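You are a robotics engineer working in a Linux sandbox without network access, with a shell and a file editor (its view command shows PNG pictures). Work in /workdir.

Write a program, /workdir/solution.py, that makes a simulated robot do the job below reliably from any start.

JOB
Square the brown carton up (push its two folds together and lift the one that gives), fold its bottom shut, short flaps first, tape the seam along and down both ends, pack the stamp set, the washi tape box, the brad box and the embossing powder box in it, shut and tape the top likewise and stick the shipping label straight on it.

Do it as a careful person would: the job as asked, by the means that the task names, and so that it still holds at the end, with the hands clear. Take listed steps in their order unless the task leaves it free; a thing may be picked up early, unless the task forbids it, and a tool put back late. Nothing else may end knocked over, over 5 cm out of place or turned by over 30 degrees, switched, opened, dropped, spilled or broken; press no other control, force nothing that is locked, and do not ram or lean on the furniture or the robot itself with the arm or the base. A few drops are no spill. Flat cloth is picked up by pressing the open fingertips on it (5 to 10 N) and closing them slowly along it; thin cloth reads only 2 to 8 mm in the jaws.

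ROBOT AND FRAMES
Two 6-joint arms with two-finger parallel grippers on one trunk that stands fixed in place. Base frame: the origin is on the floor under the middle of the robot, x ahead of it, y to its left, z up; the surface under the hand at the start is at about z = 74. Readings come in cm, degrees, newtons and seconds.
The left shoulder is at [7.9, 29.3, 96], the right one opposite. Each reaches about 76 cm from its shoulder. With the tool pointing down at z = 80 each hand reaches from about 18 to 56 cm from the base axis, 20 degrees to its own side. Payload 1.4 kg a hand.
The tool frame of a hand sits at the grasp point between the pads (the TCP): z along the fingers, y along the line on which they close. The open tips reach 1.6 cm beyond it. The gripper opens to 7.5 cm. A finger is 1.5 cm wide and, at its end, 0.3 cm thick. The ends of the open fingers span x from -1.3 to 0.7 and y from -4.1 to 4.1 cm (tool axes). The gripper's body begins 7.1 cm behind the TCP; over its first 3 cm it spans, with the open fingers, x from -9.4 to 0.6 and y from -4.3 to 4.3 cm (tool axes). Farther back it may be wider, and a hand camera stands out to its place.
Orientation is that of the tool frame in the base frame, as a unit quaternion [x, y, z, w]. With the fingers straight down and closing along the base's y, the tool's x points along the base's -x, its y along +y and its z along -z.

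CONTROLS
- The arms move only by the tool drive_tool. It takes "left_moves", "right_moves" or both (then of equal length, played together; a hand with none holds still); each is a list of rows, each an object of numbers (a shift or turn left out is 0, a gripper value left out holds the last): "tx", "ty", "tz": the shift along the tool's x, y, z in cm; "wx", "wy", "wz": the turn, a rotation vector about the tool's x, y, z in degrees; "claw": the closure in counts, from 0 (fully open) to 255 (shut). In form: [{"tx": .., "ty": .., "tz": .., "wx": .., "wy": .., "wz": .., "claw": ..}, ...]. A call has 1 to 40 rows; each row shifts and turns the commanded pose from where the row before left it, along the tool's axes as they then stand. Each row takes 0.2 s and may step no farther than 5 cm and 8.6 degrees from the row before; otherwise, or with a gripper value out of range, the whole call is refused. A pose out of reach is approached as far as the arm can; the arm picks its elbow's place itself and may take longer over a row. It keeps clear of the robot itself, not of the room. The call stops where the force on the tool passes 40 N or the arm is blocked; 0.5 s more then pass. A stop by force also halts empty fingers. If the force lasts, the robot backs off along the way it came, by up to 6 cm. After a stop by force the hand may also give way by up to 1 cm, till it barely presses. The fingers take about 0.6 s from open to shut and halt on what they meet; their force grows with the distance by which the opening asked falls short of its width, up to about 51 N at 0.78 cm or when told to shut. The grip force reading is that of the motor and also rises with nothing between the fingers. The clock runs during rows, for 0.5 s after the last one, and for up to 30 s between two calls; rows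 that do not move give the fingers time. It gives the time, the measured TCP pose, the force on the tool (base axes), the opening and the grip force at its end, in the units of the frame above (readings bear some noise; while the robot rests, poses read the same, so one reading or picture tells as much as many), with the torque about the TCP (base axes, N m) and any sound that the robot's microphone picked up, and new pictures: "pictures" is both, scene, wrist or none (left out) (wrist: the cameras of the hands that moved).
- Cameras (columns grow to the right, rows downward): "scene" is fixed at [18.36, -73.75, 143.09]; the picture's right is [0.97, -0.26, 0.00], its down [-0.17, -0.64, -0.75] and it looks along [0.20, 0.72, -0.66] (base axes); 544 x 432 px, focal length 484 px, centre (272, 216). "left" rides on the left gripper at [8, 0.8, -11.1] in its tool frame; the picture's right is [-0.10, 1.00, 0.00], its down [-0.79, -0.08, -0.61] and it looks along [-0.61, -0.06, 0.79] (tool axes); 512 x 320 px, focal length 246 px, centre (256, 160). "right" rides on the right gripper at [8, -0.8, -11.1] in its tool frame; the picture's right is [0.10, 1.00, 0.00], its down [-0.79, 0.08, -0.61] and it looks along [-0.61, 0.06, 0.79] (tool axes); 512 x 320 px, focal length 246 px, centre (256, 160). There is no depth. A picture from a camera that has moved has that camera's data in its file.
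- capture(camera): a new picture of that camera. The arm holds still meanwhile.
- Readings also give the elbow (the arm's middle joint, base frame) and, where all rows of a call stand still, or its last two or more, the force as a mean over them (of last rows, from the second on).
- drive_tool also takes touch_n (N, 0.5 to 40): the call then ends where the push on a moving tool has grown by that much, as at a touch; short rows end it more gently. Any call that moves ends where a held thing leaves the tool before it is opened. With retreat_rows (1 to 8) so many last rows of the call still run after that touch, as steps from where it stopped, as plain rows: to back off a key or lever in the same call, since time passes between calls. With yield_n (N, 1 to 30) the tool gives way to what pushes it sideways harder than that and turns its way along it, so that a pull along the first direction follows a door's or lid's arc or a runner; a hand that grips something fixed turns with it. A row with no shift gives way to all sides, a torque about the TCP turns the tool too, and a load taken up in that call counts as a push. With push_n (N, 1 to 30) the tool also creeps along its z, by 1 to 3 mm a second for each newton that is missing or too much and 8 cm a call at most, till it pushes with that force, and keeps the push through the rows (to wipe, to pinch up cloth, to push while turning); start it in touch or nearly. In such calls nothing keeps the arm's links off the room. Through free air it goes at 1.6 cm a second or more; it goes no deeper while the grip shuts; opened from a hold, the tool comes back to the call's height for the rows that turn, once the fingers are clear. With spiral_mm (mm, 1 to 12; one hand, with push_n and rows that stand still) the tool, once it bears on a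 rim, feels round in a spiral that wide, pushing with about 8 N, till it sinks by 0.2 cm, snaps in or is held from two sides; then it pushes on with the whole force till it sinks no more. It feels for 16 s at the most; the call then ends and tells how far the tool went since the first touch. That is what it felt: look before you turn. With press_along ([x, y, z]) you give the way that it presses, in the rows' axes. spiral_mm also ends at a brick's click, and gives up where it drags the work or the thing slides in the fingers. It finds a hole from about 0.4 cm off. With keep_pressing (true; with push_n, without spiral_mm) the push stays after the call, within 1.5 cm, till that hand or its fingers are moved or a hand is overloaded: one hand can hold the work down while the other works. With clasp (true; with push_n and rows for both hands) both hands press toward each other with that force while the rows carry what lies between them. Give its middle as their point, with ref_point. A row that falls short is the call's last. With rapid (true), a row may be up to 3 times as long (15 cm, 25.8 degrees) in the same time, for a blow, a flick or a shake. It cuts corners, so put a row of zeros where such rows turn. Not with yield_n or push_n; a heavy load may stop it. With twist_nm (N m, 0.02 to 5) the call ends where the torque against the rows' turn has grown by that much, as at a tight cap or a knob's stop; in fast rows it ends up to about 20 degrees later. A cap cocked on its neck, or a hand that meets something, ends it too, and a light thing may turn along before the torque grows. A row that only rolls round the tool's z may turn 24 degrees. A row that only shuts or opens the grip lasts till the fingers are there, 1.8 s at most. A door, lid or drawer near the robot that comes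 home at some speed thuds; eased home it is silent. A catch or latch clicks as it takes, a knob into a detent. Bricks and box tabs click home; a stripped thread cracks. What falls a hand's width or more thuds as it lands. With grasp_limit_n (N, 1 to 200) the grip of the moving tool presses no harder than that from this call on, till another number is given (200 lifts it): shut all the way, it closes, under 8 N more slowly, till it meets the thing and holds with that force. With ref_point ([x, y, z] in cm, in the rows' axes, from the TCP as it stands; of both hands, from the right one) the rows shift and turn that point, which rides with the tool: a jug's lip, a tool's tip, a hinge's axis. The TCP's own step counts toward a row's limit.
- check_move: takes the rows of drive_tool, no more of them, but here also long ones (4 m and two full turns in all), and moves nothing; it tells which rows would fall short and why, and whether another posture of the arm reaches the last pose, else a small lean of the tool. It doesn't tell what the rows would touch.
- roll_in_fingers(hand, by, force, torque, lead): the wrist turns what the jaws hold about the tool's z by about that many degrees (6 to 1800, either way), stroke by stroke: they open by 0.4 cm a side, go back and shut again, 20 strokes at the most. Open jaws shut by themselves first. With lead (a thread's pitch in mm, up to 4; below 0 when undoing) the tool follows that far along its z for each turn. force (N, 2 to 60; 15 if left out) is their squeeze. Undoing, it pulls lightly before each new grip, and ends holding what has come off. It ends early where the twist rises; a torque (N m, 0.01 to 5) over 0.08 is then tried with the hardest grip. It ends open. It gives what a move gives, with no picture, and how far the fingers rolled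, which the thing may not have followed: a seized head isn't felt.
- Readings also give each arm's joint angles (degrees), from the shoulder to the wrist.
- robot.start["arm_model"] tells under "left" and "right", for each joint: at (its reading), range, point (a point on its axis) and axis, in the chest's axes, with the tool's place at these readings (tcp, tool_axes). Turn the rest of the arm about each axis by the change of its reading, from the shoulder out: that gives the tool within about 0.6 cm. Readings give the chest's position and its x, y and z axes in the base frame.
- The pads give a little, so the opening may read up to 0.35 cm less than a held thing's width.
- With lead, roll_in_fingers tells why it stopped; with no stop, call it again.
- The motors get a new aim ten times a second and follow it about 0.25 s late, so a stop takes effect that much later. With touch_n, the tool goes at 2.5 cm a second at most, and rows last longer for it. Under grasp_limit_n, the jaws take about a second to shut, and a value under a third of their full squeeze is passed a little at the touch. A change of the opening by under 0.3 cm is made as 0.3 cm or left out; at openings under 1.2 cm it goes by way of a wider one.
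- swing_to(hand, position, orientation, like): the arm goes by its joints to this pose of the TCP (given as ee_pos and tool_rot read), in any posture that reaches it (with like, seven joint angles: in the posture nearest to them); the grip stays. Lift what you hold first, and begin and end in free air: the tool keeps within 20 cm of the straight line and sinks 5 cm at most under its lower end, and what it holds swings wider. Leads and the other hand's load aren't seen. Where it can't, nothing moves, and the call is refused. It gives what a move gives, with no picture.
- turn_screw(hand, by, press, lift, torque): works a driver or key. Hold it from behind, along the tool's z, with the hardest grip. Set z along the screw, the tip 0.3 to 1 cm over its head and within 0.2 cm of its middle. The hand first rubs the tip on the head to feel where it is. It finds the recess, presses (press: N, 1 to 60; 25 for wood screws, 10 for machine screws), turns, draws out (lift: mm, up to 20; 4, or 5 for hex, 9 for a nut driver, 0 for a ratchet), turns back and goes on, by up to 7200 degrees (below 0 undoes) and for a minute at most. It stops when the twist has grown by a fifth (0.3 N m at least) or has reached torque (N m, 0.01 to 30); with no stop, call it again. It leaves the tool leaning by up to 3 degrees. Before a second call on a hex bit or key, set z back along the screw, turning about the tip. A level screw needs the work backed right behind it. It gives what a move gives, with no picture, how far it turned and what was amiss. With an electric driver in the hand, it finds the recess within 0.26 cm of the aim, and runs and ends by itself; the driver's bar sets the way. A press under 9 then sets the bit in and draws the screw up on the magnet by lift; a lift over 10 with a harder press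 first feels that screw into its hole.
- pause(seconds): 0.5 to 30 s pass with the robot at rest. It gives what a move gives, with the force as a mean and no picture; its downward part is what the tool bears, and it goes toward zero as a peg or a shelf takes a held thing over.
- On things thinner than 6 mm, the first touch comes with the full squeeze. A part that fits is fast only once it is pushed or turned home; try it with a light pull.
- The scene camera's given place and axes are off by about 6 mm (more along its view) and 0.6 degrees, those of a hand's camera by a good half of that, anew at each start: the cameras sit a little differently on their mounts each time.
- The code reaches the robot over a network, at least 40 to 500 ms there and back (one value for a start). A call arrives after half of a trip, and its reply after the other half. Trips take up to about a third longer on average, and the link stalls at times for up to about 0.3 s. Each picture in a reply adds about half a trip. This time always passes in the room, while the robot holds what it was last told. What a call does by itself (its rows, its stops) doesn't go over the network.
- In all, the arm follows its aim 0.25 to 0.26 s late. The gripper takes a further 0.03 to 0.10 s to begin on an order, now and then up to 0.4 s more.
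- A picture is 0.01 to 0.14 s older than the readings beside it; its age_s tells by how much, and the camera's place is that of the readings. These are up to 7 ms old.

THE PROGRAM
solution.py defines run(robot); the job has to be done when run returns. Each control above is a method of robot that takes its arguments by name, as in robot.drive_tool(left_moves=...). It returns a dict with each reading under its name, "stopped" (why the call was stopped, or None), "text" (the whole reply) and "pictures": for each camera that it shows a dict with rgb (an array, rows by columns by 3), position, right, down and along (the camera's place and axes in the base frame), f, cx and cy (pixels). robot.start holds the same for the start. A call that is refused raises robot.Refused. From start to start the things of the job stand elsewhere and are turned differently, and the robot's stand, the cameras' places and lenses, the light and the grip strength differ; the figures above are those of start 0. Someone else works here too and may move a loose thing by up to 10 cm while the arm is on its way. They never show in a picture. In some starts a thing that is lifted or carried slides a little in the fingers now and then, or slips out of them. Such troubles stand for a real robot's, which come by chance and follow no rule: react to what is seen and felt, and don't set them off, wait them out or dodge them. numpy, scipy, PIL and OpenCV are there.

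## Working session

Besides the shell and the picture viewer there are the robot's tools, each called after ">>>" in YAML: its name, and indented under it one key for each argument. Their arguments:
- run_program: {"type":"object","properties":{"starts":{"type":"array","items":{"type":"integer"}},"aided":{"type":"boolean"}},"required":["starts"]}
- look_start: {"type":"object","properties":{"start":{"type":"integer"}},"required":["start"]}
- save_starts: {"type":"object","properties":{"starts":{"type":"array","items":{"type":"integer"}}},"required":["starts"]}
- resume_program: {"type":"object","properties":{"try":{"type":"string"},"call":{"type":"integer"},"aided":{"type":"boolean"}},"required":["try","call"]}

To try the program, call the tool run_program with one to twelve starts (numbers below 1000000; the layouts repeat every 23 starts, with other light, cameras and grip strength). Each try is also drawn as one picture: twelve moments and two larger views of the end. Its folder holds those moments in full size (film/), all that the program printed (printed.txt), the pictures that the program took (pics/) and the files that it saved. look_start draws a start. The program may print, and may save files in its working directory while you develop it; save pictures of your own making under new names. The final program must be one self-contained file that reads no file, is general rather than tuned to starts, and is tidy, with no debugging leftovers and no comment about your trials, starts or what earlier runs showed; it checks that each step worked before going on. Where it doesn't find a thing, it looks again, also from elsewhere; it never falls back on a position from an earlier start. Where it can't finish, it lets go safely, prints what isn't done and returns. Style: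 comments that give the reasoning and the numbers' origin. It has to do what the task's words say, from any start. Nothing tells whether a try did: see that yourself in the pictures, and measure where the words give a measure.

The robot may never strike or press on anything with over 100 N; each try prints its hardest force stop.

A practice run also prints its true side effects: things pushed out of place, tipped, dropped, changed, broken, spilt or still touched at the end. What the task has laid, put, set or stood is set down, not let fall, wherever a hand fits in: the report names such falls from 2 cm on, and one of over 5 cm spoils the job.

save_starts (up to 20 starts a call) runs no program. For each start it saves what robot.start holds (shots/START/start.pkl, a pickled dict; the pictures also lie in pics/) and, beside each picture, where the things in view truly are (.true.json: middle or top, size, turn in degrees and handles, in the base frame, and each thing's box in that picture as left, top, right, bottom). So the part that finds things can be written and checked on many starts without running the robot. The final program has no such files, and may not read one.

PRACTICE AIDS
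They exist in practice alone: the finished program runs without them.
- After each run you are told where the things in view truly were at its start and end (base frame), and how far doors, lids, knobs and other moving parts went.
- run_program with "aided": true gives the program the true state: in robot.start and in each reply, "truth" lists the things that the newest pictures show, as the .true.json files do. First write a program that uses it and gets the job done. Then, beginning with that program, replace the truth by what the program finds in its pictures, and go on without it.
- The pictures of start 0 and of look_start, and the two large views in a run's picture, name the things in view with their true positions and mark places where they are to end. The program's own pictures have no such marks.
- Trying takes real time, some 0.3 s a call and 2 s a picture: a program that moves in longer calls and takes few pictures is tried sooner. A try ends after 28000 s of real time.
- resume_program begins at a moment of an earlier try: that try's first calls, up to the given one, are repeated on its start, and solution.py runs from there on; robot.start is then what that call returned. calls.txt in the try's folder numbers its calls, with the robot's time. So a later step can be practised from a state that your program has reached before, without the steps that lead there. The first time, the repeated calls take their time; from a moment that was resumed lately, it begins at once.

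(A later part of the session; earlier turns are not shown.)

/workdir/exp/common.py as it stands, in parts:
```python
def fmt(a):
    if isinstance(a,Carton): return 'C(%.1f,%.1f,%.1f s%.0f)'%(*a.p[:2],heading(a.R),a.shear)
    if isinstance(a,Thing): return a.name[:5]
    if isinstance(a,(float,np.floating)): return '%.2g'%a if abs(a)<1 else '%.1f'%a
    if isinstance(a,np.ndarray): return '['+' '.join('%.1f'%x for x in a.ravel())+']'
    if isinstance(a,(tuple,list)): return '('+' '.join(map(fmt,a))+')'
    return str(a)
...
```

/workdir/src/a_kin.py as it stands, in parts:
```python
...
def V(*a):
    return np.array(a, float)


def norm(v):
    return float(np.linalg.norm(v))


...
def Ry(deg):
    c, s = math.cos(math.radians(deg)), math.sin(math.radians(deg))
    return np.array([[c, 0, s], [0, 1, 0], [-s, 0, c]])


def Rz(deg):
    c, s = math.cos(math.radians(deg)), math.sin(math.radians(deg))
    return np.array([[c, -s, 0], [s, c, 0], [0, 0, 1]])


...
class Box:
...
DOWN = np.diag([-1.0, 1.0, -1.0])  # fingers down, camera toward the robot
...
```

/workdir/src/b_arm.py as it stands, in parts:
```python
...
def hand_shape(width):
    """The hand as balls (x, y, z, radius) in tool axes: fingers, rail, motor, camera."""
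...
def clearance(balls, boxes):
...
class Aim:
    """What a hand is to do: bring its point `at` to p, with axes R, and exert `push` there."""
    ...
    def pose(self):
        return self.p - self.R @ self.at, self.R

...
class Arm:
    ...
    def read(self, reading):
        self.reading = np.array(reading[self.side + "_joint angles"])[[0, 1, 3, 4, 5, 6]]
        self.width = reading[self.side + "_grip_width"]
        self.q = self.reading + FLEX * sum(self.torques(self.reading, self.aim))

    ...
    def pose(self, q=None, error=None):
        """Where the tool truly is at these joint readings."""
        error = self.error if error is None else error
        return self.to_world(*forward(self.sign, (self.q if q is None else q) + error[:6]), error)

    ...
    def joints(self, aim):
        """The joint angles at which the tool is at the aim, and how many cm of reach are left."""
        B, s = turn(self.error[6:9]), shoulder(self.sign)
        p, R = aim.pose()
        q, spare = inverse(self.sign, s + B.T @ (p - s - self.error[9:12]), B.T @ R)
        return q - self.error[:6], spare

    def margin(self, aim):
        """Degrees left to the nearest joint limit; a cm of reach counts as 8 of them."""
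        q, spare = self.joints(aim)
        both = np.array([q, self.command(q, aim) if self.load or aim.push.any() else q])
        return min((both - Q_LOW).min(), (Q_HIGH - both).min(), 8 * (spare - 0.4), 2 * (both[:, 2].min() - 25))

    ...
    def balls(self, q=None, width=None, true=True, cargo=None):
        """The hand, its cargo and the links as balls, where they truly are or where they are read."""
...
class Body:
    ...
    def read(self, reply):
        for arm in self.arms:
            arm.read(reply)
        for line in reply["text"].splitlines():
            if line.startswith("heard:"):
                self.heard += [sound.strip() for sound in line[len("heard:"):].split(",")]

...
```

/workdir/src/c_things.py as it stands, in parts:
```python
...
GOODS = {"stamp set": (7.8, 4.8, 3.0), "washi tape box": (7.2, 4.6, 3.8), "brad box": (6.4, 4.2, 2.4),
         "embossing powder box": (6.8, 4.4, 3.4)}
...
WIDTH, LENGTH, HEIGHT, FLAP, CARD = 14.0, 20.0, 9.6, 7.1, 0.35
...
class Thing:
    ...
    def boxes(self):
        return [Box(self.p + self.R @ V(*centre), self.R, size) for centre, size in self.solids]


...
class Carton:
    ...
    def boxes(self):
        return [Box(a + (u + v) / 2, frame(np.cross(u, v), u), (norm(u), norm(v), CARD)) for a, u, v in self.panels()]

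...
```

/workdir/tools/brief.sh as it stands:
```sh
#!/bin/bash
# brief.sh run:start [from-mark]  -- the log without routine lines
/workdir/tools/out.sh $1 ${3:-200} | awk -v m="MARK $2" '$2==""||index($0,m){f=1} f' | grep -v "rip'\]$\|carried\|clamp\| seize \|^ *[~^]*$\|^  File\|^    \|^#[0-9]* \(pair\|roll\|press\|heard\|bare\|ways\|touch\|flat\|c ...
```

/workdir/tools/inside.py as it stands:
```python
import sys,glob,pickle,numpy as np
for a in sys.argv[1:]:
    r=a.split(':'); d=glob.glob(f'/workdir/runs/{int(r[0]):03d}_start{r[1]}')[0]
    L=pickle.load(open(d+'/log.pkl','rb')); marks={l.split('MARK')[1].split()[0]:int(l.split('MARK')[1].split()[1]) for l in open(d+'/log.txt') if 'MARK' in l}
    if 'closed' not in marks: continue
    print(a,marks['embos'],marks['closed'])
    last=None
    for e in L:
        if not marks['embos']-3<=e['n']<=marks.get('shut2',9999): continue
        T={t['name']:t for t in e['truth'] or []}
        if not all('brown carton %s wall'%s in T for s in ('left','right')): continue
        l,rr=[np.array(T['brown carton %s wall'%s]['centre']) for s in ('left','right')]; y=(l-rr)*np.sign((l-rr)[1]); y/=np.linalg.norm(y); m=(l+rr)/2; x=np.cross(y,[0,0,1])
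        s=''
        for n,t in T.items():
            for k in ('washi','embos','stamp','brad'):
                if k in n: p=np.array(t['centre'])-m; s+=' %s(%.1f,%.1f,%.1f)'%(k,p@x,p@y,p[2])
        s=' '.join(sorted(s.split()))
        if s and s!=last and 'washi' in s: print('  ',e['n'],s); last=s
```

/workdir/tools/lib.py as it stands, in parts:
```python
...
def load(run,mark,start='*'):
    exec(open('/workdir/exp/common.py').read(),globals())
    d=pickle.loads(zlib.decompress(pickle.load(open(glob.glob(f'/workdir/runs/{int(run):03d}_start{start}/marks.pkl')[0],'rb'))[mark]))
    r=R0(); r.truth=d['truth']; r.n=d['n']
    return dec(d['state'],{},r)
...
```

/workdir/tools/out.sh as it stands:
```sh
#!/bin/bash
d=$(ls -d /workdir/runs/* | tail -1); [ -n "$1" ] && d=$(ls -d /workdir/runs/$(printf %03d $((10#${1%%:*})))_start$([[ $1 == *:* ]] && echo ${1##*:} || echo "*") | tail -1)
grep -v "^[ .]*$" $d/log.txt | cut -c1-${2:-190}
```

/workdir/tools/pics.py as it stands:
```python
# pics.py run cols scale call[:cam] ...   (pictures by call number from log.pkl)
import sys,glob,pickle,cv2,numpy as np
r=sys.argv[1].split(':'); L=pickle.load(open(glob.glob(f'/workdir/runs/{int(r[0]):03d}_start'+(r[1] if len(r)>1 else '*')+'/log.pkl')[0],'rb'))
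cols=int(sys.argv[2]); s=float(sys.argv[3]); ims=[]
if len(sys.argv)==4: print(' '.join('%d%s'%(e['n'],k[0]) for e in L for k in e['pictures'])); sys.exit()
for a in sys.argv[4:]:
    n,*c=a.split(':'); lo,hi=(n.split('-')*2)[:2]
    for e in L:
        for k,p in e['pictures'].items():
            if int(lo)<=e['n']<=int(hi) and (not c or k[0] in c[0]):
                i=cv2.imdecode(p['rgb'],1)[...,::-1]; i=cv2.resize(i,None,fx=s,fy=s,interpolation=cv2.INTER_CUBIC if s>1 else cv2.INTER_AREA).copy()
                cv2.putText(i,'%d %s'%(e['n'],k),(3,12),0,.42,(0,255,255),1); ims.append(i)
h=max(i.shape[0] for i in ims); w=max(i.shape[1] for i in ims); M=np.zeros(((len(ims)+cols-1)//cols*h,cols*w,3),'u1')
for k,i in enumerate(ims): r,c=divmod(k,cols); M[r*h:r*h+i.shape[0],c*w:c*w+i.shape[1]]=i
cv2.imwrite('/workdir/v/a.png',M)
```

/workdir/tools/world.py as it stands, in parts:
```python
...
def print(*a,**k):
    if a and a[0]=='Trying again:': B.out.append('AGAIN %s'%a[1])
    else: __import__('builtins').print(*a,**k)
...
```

```bash
cd /workdir && echo == 16; tools/out.sh 111:16 150 | awk '/MARK embos/{f=1} f' | grep " gap \|slid\|shorts\|flaps\|Trying\|bring\|MARK" | sed 's/ b:[^ ]*//; s/\.0\b//g' | cut -c1-130| head -30; python tools/inside.py 111:16 | tail -3 | cut -c1-120; for s in 17 11; do echo == $s; tools/out.sh 111:$s 150 | awk '/MARK embos/{f=1} /MARK shut2/{f=0} f' | grep " gap \|slid\|shorts\|flaps\|Trying\|bring\|MARK" | sed 's/ b:[^ ]*//; s/\.0\b//g' | cut -c1-130| head -24;  python tools/inside.py 111:$s | tail -2 | cut -c1-120; done
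```

```text
== 16
   real 65 s cpu 9 MARK embos 702 t 1503.3
#707 gap embos [4 3.1 0] 1.5 
#714 slid 0.23 [-0.5 -0.1 -0.2] 
#716 gap embos [4 2.1 0] 0.2 
#721 gap washi [-2.5 3.4 0] 2.8 
#728 slid 0.24 [0 -0.3 0] 
#730 gap washi [-2.2 3.1 0] 2.5 
#737 slid 0.23 [0 -0.5 -0.3] 
#739 gap washi [-2.2 3.4 0] 2.8 
#746 slid 0.27 [-0.3 -0.7 -0.3] 
   real 39 s cpu 5 MARK closed 747 t 1579.7
#752 flaps [-3 -27 3 -21] true(39.6,-24.1,79,13.6) s87 t:-26/-20/-1/1
#752 flaps [-3 -27 3 -21] true(39.6,-24.1,79,13.6) s87 t:-26/-20/-1/1
#806 flaps [-3 51 3 48] true(39.5,-23.6,79,12.8) s87 t:50/49/-1/0
#814 shorts [0.5 -0.2 1.1] [0 -0.2 0.2] true(39.5,-23.6,79,12.8) s87 t:132/135/-1/0
#822 flaps [-3 78 3 84] true(39.5,-23.6,79,12.8) s87 t:80/84/-2/0
Trying again: the flaps jam
#861 flaps [36 78 18 84] true(43.6,-22.4,79,14.2) s89 t:80/84/1/16
#861 flaps [36 78 18 84] true(43.6,-22.4,79,14.2) s89 t:80/84/1/16
Trying again: stopped in row 2 (left hand): the arm was blocked (hand on something outside); the commanded pose is now the measure
#883 flaps [0 78 18 84] true(44.4,-22.6,79,10.2) s89 t:80/84/1/16
#883 bring -22.7 C(40,-14,15 s90) 4 
#901 flaps [0 81 18 84] true(40,-14.2,79,14.4) s89 t:80/84/1/16
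#908 shorts [0.5 -0.4 0.8] [-0 -0.8 0.1] true(39.9,-14.2,79,14.2) s89 t:132/142/1/16
#916 flaps [-3 75 15 87] true(40,-14.2,79,14.4) s89 t:80/86/1/13
Trying again: the flaps jam
#947 flaps [0 78 18 87] true(40.5,-13.7,79,21.6) s89 t:80/86/1/17
#947 flaps [0 78 18 87] true(40.5,-13.7,79,21.6) s89 t:80/86/1/17
#956 shorts [0.4 -0.4 0.8] [-0.1 -0.8 0.3] true(40.5,-13.7,79,21.6) s89 t:133/142/1/16
#964 flaps [0 78 12 87] true(40.5,-13.7,79,21.6) s89 t:80/86/1/12
   858 embos(3.6,1.9,-2.7) stamp(3.8,-5.8,-2.8) washi(-2.6,3.1,-2.4)
   1006 brad(-2.2,-6.4,-3.1) embos(3.6,1.8,-2.7) stamp(3.9,-5.8,-2.8) washi(-2.7,2.0,-2.5)
   1036 brad(-2.1,-6.5,-3.1) embos(3.6,1.9,-2.7) stamp(3.8,-5.7,-2.8) washi(-2.6,2.0,-2.5)
== 17
   real 48 s cpu 7 MARK embos 648 t 1265.8
#653 gap embos [3.2 2.6 0] 0.45 
#658 gap washi [-3.1 2 0] 1.7 
#666 slid 0.037 [-0.2 0.1 -0.1] 
#668 gap washi [-3.2 0.1 0] -0.16 
   real 19 s cpu 5 MARK closed 668 t 1289.5
#673 flaps [-3 -24 0 -24] true(39.3,-20.4,79,15.3) s87 t:-25/-25/-1/-1
#673 flaps [-3 -24 0 -24] true(39.3,-20.4,79,15.3) s87 t:-25/-25/-1/-1
#719 flaps [-3 57 0 51] true(39.3,-20.2,79,14.8) s87 t:57/51/-1/-1
#726 shorts [0.3 -0.1 0.2] [-0.4 -0.4 0] true(39.3,-20.2,79,14.8) s87 t:137/142/-1/-1
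#734 flaps [-3 87 0 87] true(39.3,-20.2,79,14.8) s87 t:83/86/-1/-1
Trying again: the flaps jam
#769 flaps [0 81 15 87] true(39.6,-19.9,79,21.9) s88 t:83/86/3/14
#769 flaps [0 81 15 87] true(39.6,-19.9,79,21.9) s88 t:83/86/3/14
#776 shorts [0.3 -0.3 0.1] [-0.4 -0.6 0.2] true(39.6,-19.9,79,21.9) s88 t:137/142/3/14
#784 flaps [0 90 12 87] true(39.6,-19.9,79,21.9) s88 t:83/86/3/12
Trying again: stopped in row 1 (left hand): the arm was blocked (hand on something outside); the commanded pose is now the measure
#817 flaps [3 84 15 87] true(39.6,-19.4,79,27.2) s88 t:83/86/5/15
#817 flaps [3 84 15 87] true(39.6,-19.4,79,27.2) s88 t:83/86/5/15
#823 shorts [0.1 -0.1 0.4] [-0.2 -0.7 0.3] true(39.6,-19.4,79,27.2) s88 t:137/142/4/15
#831 flaps [0 93 15 87] true(39.6,-19.4,79,27.4) s88 t:83/86/4/11
#870 flaps [51 93 54 87] true(39.5,-19.3,79,28.1) s89 t:88/88/53/53
   814 brad(-1.9,-6.7,-3.1) stamp(3.9,-5.7,-2.8) washi(-3.7,0.4,-2.5)
   828 brad(-2.0,-6.7,-3.1) embos(2.9,2.1,-2.7) stamp(3.9,-5.8,-2.8) washi(-3.6,0.4,-2.5)
== 11
   real 46 s cpu 6 MARK embos 1067 t 1825.1
#1072 gap embos [4 3.6 0] 1.7 
#1081 slid 0.23 [0.6 -0 -0.1] 
#1083 gap embos [4 2.1 0] 0.2 
#1088 gap washi [-2.5 2.9 0] 1.5 
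#1097 slid 0.16 [0.7 0.1 -0.1] 
#1099 gap washi [-2.5 0.9 0] 0.05 
   real 25 s cpu 5 MARK closed 1099 t 1864.2
#1105 flaps [0 -27 0 -24] true(37,-26.9,79,13.4) s87 t:-26/-22/-1/-1
#1105 flaps [0 -27 0 -24] true(37,-26.9,79,13.4) s87 t:-26/-22/-1/-1
#1157 flaps [-3 54 0 51] true(37.1,-26.4,79,12.5) s87 t:54/52/-1/-1
#1165 shorts [0.1 0.7 -0.1] [0 -0.2 0.1] true(37.1,-26.4,79,12.5) s87 t:152/138/-5/-1
#1173 flaps [-3 99 0 87] true(36.8,-26.1,79,14.8) s87 t:96/86/-2/-1
Trying again: stopped in row 1 (left hand): the arm was blocked (hand on something outside); the commanded pose is now the measure
#1223 flaps [48 99 48 87] true(37,-26,79,14.5) s88 t:96/88/47/52
   1178 brad(-2.2,-6.3,-3.1) stamp(4.0,-5.9,-2.8) washi(-2.9,0.7,-2.5)
   1220 brad(-2.2,-6.2,-3.1) stamp(4.0,-5.8,-2.8) washi(-2.9,0.8,-2.5)
```

```bash
cd /workdir && sed -n 48,125p src/c_things.py; for s in 9; do echo == $s; tools/brief.sh 111:$s washi | grep -v "watch\|followed" | cut -c1-140 | head -40; done
```

```text
    """A straight edge as pieces of about 2 cm."""
    cuts = start + np.linspace(0.03, 0.97, round(norm(side) / 2) + 1)[:, None] * side
    return list(zip(cuts, cuts[1:]))


class Carton:
    """The carton's frame: x across, y along, z to the end in hand, from the middle of its four walls.

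    Walls and flaps count +x, +y, -x, -y; flaps[0] are those at +z. Flap angles count inward from
    the wall's plane, and `shear` is the angle between the walls: 90 when it is square.
    """

    def __init__(self, p, R, shear=90.0):
        self.p, self.R, self.shear, self.flaps = p, R, shear, np.zeros((2, 4))

    def panels(self):
        """The walls, then the flaps, in the card's middle: each a corner and its two sides."""
        across = WIDTH / 2 * V(sin(self.shear), -cos(self.shear), 0)
        corners = [i * across + j * LENGTH / 2 * Y for i, j in ((1, -1), (1, 1), (-1, 1), (-1, -1), (1, -1))]
        walls, flaps = [], [[], []]
        for k, (a, b) in enumerate(zip(corners, corners[1:])):
            along = unit(b - a)
            out = np.cross(along, Z)
            walls.append([a + out * CARD / 2 - HEIGHT / 2 * Z, b - a, HEIGHT * Z])
            slot = 0.35 * along
            for end, up in enumerate((Z, -Z)):
                c, s = cos(self.flaps[end, k]), sin(self.flaps[end, k])
                hinge = a + slot + (HEIGHT / 2 - 0.4 * (k % 2)) * up
                flaps[end].append([hinge + (c * out + s * up) * CARD / 2, b - a - 2 * slot, FLAP * (c * up - s * out)])
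        panels = np.array(walls + flaps[0] + flaps[1]) @ self.R.T
        panels[:, 0] += self.p
        return panels

    def is_tube(self):
        """Opened, but with no flap folded in to keep it square."""
        return self.shear > 20 and self.flaps.max() < 20

    def corners(self):
        a, u, v = self.panels().transpose(1, 0, 2)
        return np.vstack([a, a + u, a + v, a + u + v])

    def moved(self, spot, R):
        """A copy with other axes that rests on the table at the spot."""
        other = Carton(V(*spot[:2], 0), R, self.shear)
        other.flaps = self.flaps.copy()
        other.p[2] = TABLE + CARD / 2 - other.corners()[:, 2].min()
        return other

    def placed(self, spot, yaw):
        return self.moved(spot, Rz(yaw - heading(self.R)) @ self.R)

    def folded(self, first, *angles):
        """A copy with the upper long flaps (first = 0) or short flaps (1) at these angles."""
        other = self.moved(self.p, self.R)
        other.flaps[0, first::2] = angles
        return other

    def sheared(self, shear):
        """A copy that lies on the same wall, opened to another angle."""
        shift = WIDTH / 2 * (cos(self.shear) - cos(shear)) * self.R[:, 1]
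        return Carton(O, self.R, shear).moved(self.p + shift, self.R)

    def balls(self):
        return np.insert(self.edges()[0][:, 0], 3, CARD / 2, axis=1)

    def boxes(self):
        return [Box(a + (u + v) / 2, frame(np.cross(u, v), u), (norm(u), norm(v), CARD)) for a, u, v in self.panels()]

    def edges(self):
        """The panels' edges cut into pieces of about 2 cm, and the panel that each belongs to."""
        pieces, owners = [], []
        for k, (a, u, v) in enumerate(self.panels()):
            shut = k >= 4 and self.flaps.flat[k - 4] > 89 and k % 2 == 0  # then the tape hides its edge
            for start, side in [(a, v)] if k < 4 else [(a, v), (a + u, v), (a, u), (a + v, u)][:4 - shut]:
                pieces += cut_up(start, side)
                owners += [k] * (len(pieces) - len(owners))
        return np.array(pieces), np.array(owners)

== 9
MARK washi 699 t 1558.1
#702 relay brad  [50.1 1 -8.2] 122 8 (left ((-15 0 0) 2.6) ([50 1 -30] 0)) 3.2 
#742 slot brad  [-0 -0.4 1.3] 
#744 slot brad  [-0 -0.3 1.3] 
#747 slot brad  [0.5 -0.1 1.3] 
#750 slot brad  [-0.1 -0.3 1.4] 
Trying again: the brad box does not go down
#768 inside brad  0 
#770 inside brad  0 
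#772 inside brad  0 
#774 inside brad  0 
#797 slot brad  [-0.1 -0.4 1.4] 
#800 slot brad  [0 -0.3 1.5] 
#803 slot brad  [0.3 -0.3 1.4] 
#806 slot brad  [0.5 -0.5 1.6] 
Trying again: the brad box does not go down
#822 inside brad  0 
#824 inside brad  0 
#826 inside brad  0 
#828 inside brad  0 
#846 slot brad  [0.3 -0.4 1.4] 
#848 slot brad  [0.3 -0.3 1.4] 
#851 slot brad  [0 -0.3 1.8] 
#854 slot brad  [-0 -0.3 1.6] 
Trying again: the brad box does not go down
#870 inside brad  0 
#872 inside brad  0 
#874 inside brad  0 
#876 inside brad  0 
   >>#899 ['stopped in row 7 (right hand): the force on the tool passed its limit at 40 N 
Trying again: stopped in row 7 (right hand): the force on the tool passed its limit at 40 N 
#921 inside brad  0 
#923 inside brad  0 
#925 inside brad  0 
#927 inside brad  0 
#930 relay brad  [51 2.1 -27.1] 183 8 (right ((15 0 180) 0.1) ([50 1 -30] 180)) 1.1 
#966 slot brad  [-0.2 -0.2 1.7] 
#968 slot brad  [-0 -0.1 1.7] 
#970 slot brad  [-0.1 -0.2 1.8] 
#972 slot brad  [0.1 -0.2 1.7] 
```

```bash
cd /workdir && python - <<'E'
import pickle,numpy as np
L=pickle.load(open('/workdir/runs/111_start9/log.pkl','rb')); last=None
for e in L:
    if 600<=e['n']:
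        T={t['name']:t for t in e['truth'] or []}
        if not all('brown carton %s wall'%s in T for s in ('left','right')): continue
        l,rr=[np.array(T['brown carton %s wall'%s]['centre']) for s in ('left','right')]; y=(l-rr)*np.sign((l-rr)[1]); y/=np.linalg.norm(y); m=(l+rr)/2; x=np.cross(y,[0,0,1])
        s=' '.join(sorted('%s(%.1f,%.1f,%.1f)'%(k,(np.array(t['centre'])-m)@x,(np.array(t['centre'])-m)@y,t['centre'][2]-m[2]) for n,t in T.items() for k in ('washi','stamp') if k in n))
        if s!=last and 'washi' in s: print(e['n'],s); last=s
E
tools/brief.sh 111:9 stamp | grep -v "followed" | cut -c1-140 | head -8; python tools/pics.py 111:9 3 1 685-699:r 768:r 735-740:r
```

```text
600 stamp(-6.3,16.7,-3.5) washi(-2.7,28.2,-3.1)
610 stamp(2.9,25.5,-3.5) washi(10.5,34.9,-3.1)
620 stamp(3.4,25.2,-3.5) washi(11.1,34.5,-3.1)
637 stamp(0.6,-3.8,14.4) washi(11.1,34.5,-3.1)
648 stamp(3.7,-5.9,-2.8) washi(10.0,34.7,-3.1)
671 stamp(3.7,-5.9,-2.8) washi(8.8,32.3,-3.1)
689 stamp(3.7,-5.9,-2.8) washi(-0.8,1.3,14.8)
699 stamp(3.7,-5.9,-2.8) washi(-2.6,1.9,-2.5)
764 stamp(4.3,-6.2,-2.8) washi(-2.4,1.7,-2.5)
818 stamp(4.4,-6.1,-2.8) washi(-2.0,1.4,-2.5)
866 stamp(4.4,-6.1,-2.8) washi(-2.2,0.9,-2.5)
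917 stamp(4.5,-6.1,-2.8) washi(-2.4,0.9,-2.5)
987 stamp(4.5,-6.1,-2.8) washi(-2.3,0.9,-2.5)
MARK stamp 648 t 1474.8
#651 relay washi [41 7.6 13.2] 143 8 (left ((0 0 0) 4) ([40 6 -90] 0)) 4 
#690 watch C(40.4,-28,16.1 s90) 0.3 [0 -27 0 -27] true(41.3,-28,79,15.4) s87 b:-24/-26/1/-0 t:92/90/90/90
#696 slot washi [-0 -0.1 0.2] 
#699 inside washi 36.1 
MARK washi 699 t 1558.1
#702 relay brad  [50.1 1 -8.2] 122 8 (left ((-15 0 0) 2.6) ([50 1 -30] 0)) 3.2 
#737 watch C(40.2,-27.9,15.5 s90) 0.28 [0 -27 0 -27] true(41.3,-28,79,15.4) s87 b:-24/-26/1/-0 t:90/90/90/90
```

View /workdir/v/a.png

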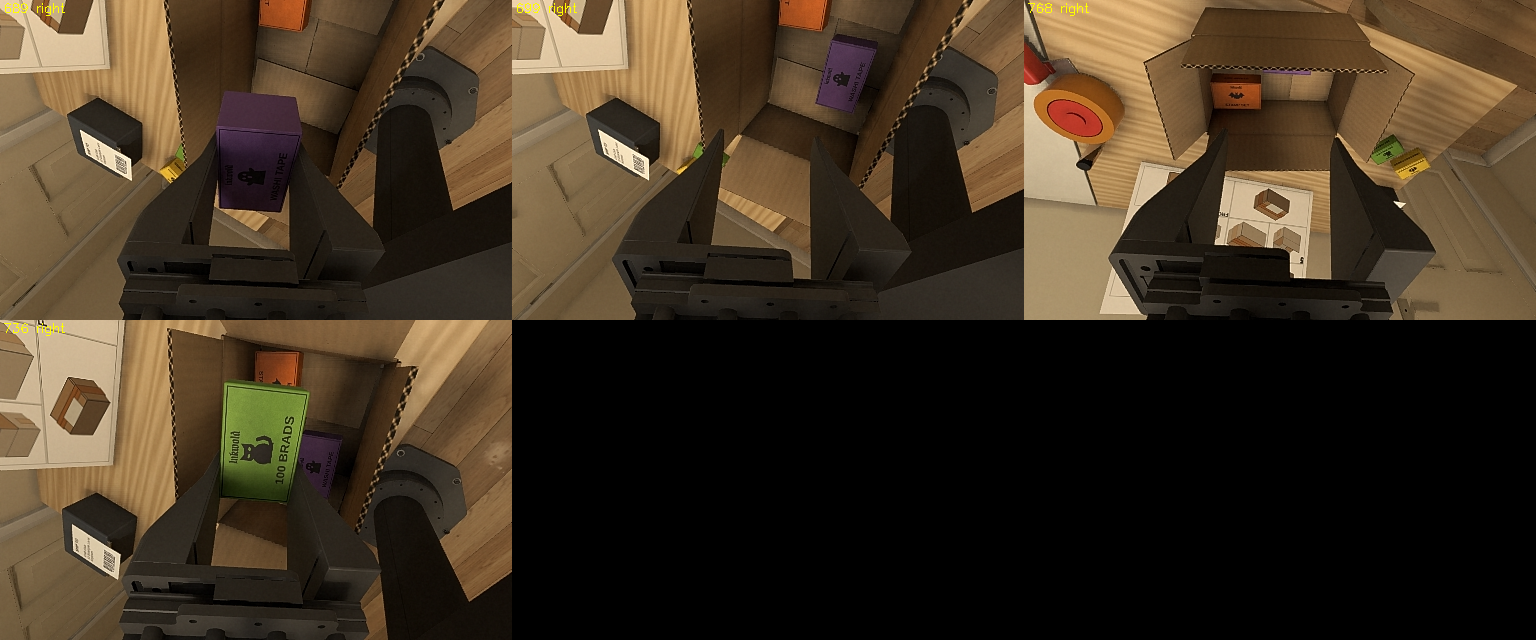

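```bash
cd /workdir && cat > /tmp/t2.py <<'E'
exec(open('/workdir/tools/lib.py').read())
import builtins; print=builtins.print
b=load(111,'embos',16); arm=b.right; c=b.carton; print(fmt(c),c.flaps)
c.flaps[0]=(0,-23,0,-23)
FL=0.55-HEIGHT/2
def gbox(name,x,y): s=GOODS[name]; return Box(c.p+c.R@V(x,y,FL+s[2]/2),c.R@Rz(90),s)
walls=c.boxes()[:8]
for name,x0,ends in (('washi tape box',-2.9,(7.4,6.6,6.0,5,3.9)),('embossing powder box',3.5,(7.4,6.4,5.5,4.7))):
    h=GOODS[name][2]
    for ye in ends:
        others=[gbox('stamp set',3.8,-5.8),gbox('brad box',-2.2,-6.5)]
        res=[]
        for pitch,tilt,yaw,dx,flip in itertools.product(range(-45,30,5),range(-15,26,5),(-20,-10,0,10,20),(-1.2,0,1.2),(0,)):
            R=c.R@Rz(yaw)@Ry(-tilt)@Rz(90+flip)@Ry(pitch)@DOWN
            aim=Aim(c.p+c.R@V(x0+dx,ye,FL+h-0.9),R,V(0.7,0,1.6))
            p,R=aim.pose(); H=hand_shape(0.0); balls=np.c_[p+H[:,:3]@R.T,H[:,3]]
            g=clearance(balls,walls+others)
            if g>0.2:
                m=arm.margin(aim)
                if m>4: g=min(g,clearance(arm.balls(arm.joints(aim)[0],0),walls)); res.append((round(g,2),pitch,tilt,yaw,dx,round(m)))
        res.sort(reverse=True); print(name[:5],ye,res[:3],[r for r in res if r[3]==0 and r[4]==0][:2])
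E
python /tmp/t2.py
```

```text
C(39.9,-23.9,13.8 s90) [[  0. -27.   0. -21.]
 [ 90.  96.  90.  99.]]
washi 7.4 [(np.float64(0.65), -35, 0, 0, 1.2, 25), (np.float64(0.56), -35, -5, -10, 1.2, 37), (np.float64(0.31), -40, -5, -10, 1.2, 34)] [(np.float64(0.12), -35, -5, 0, 0, 25), (np.float64(-0.73), -40, -5, 0, 0, 22)]
washi 6.6 [(np.float64(0.42), -30, -10, -10, 1.2, 37), (np.float64(0.42), -30, -10, -10, 0, 37), (np.float64(0.32), -30, 0, 0, 1.2, 27)] [(np.float64(0.22), -30, -5, 0, 0, 27)]
washi 6.0 [(np.float64(0.55), -30, -5, -10, 1.2, 37), (np.float64(0.5), -30, 0, 10, 1.2, 14), (np.float64(0.49), -30, 0, 0, 1.2, 26)] [(np.float64(0.47), -30, -5, 0, 0, 26), (np.float64(-0.29), -30, -10, 0, 0, 26)]
washi 5 [(np.float64(0.73), -25, 0, 0, 1.2, 27), (np.float64(0.68), -25, -10, -10, 1.2, 37), (np.float64(0.67), -25, -10, -10, 0, 37)] [(np.float64(0.61), -25, -5, 0, 0, 27), (np.float64(0.13), -25, -10, 0, 0, 27)]
washi 3.9 [(np.float64(0.8), -20, -10, -10, 1.2, 37), (np.float64(0.8), -20, -10, -10, 0, 37), (np.float64(0.69), -20, 0, 0, 1.2, 28)] [(np.float64(0.59), -20, -5, 0, 0, 28), (np.float64(0.37), -20, -10, 0, 0, 28)]
embos 7.4 [(np.float64(1.07), -45, 10, -20, 0, 46), (np.float64(1.07), -45, 10, -20, -1.2, 43), (np.float64(0.96), -45, 5, -20, -1.2, 46)] [(np.float64(0.32), -40, 25, 0, 0, 22), (np.float64(0.32), -40, 20, 0, 0, 22)]
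embos 6.4 [(np.float64(0.61), -40, 15, -20, 1.2, 46), (np.float64(0.61), -40, 15, -20, 0, 43), (np.float64(0.52), -35, 5, -20, -1.2, 49)] []
embos 5.5 [(np.float64(0.49), -25, 20, 10, 1.2, 15), (np.float64(0.49), -25, 20, 10, 0, 15), (np.float64(0.37), -25, 15, 10, 0, 16)] []
embos 4.7 [(np.float64(0.41), -25, 5, 10, -1.2, 15), (np.float64(0.4), -20, 15, 20, -1.2, 5), (np.float64(0.36), -25, 0, 0, -1.2, 26)] [(np.float64(0.31), -25, 10, 0, 0, 26), (np.float64(0.24), -25, 15, 0, 0, 26)]
```

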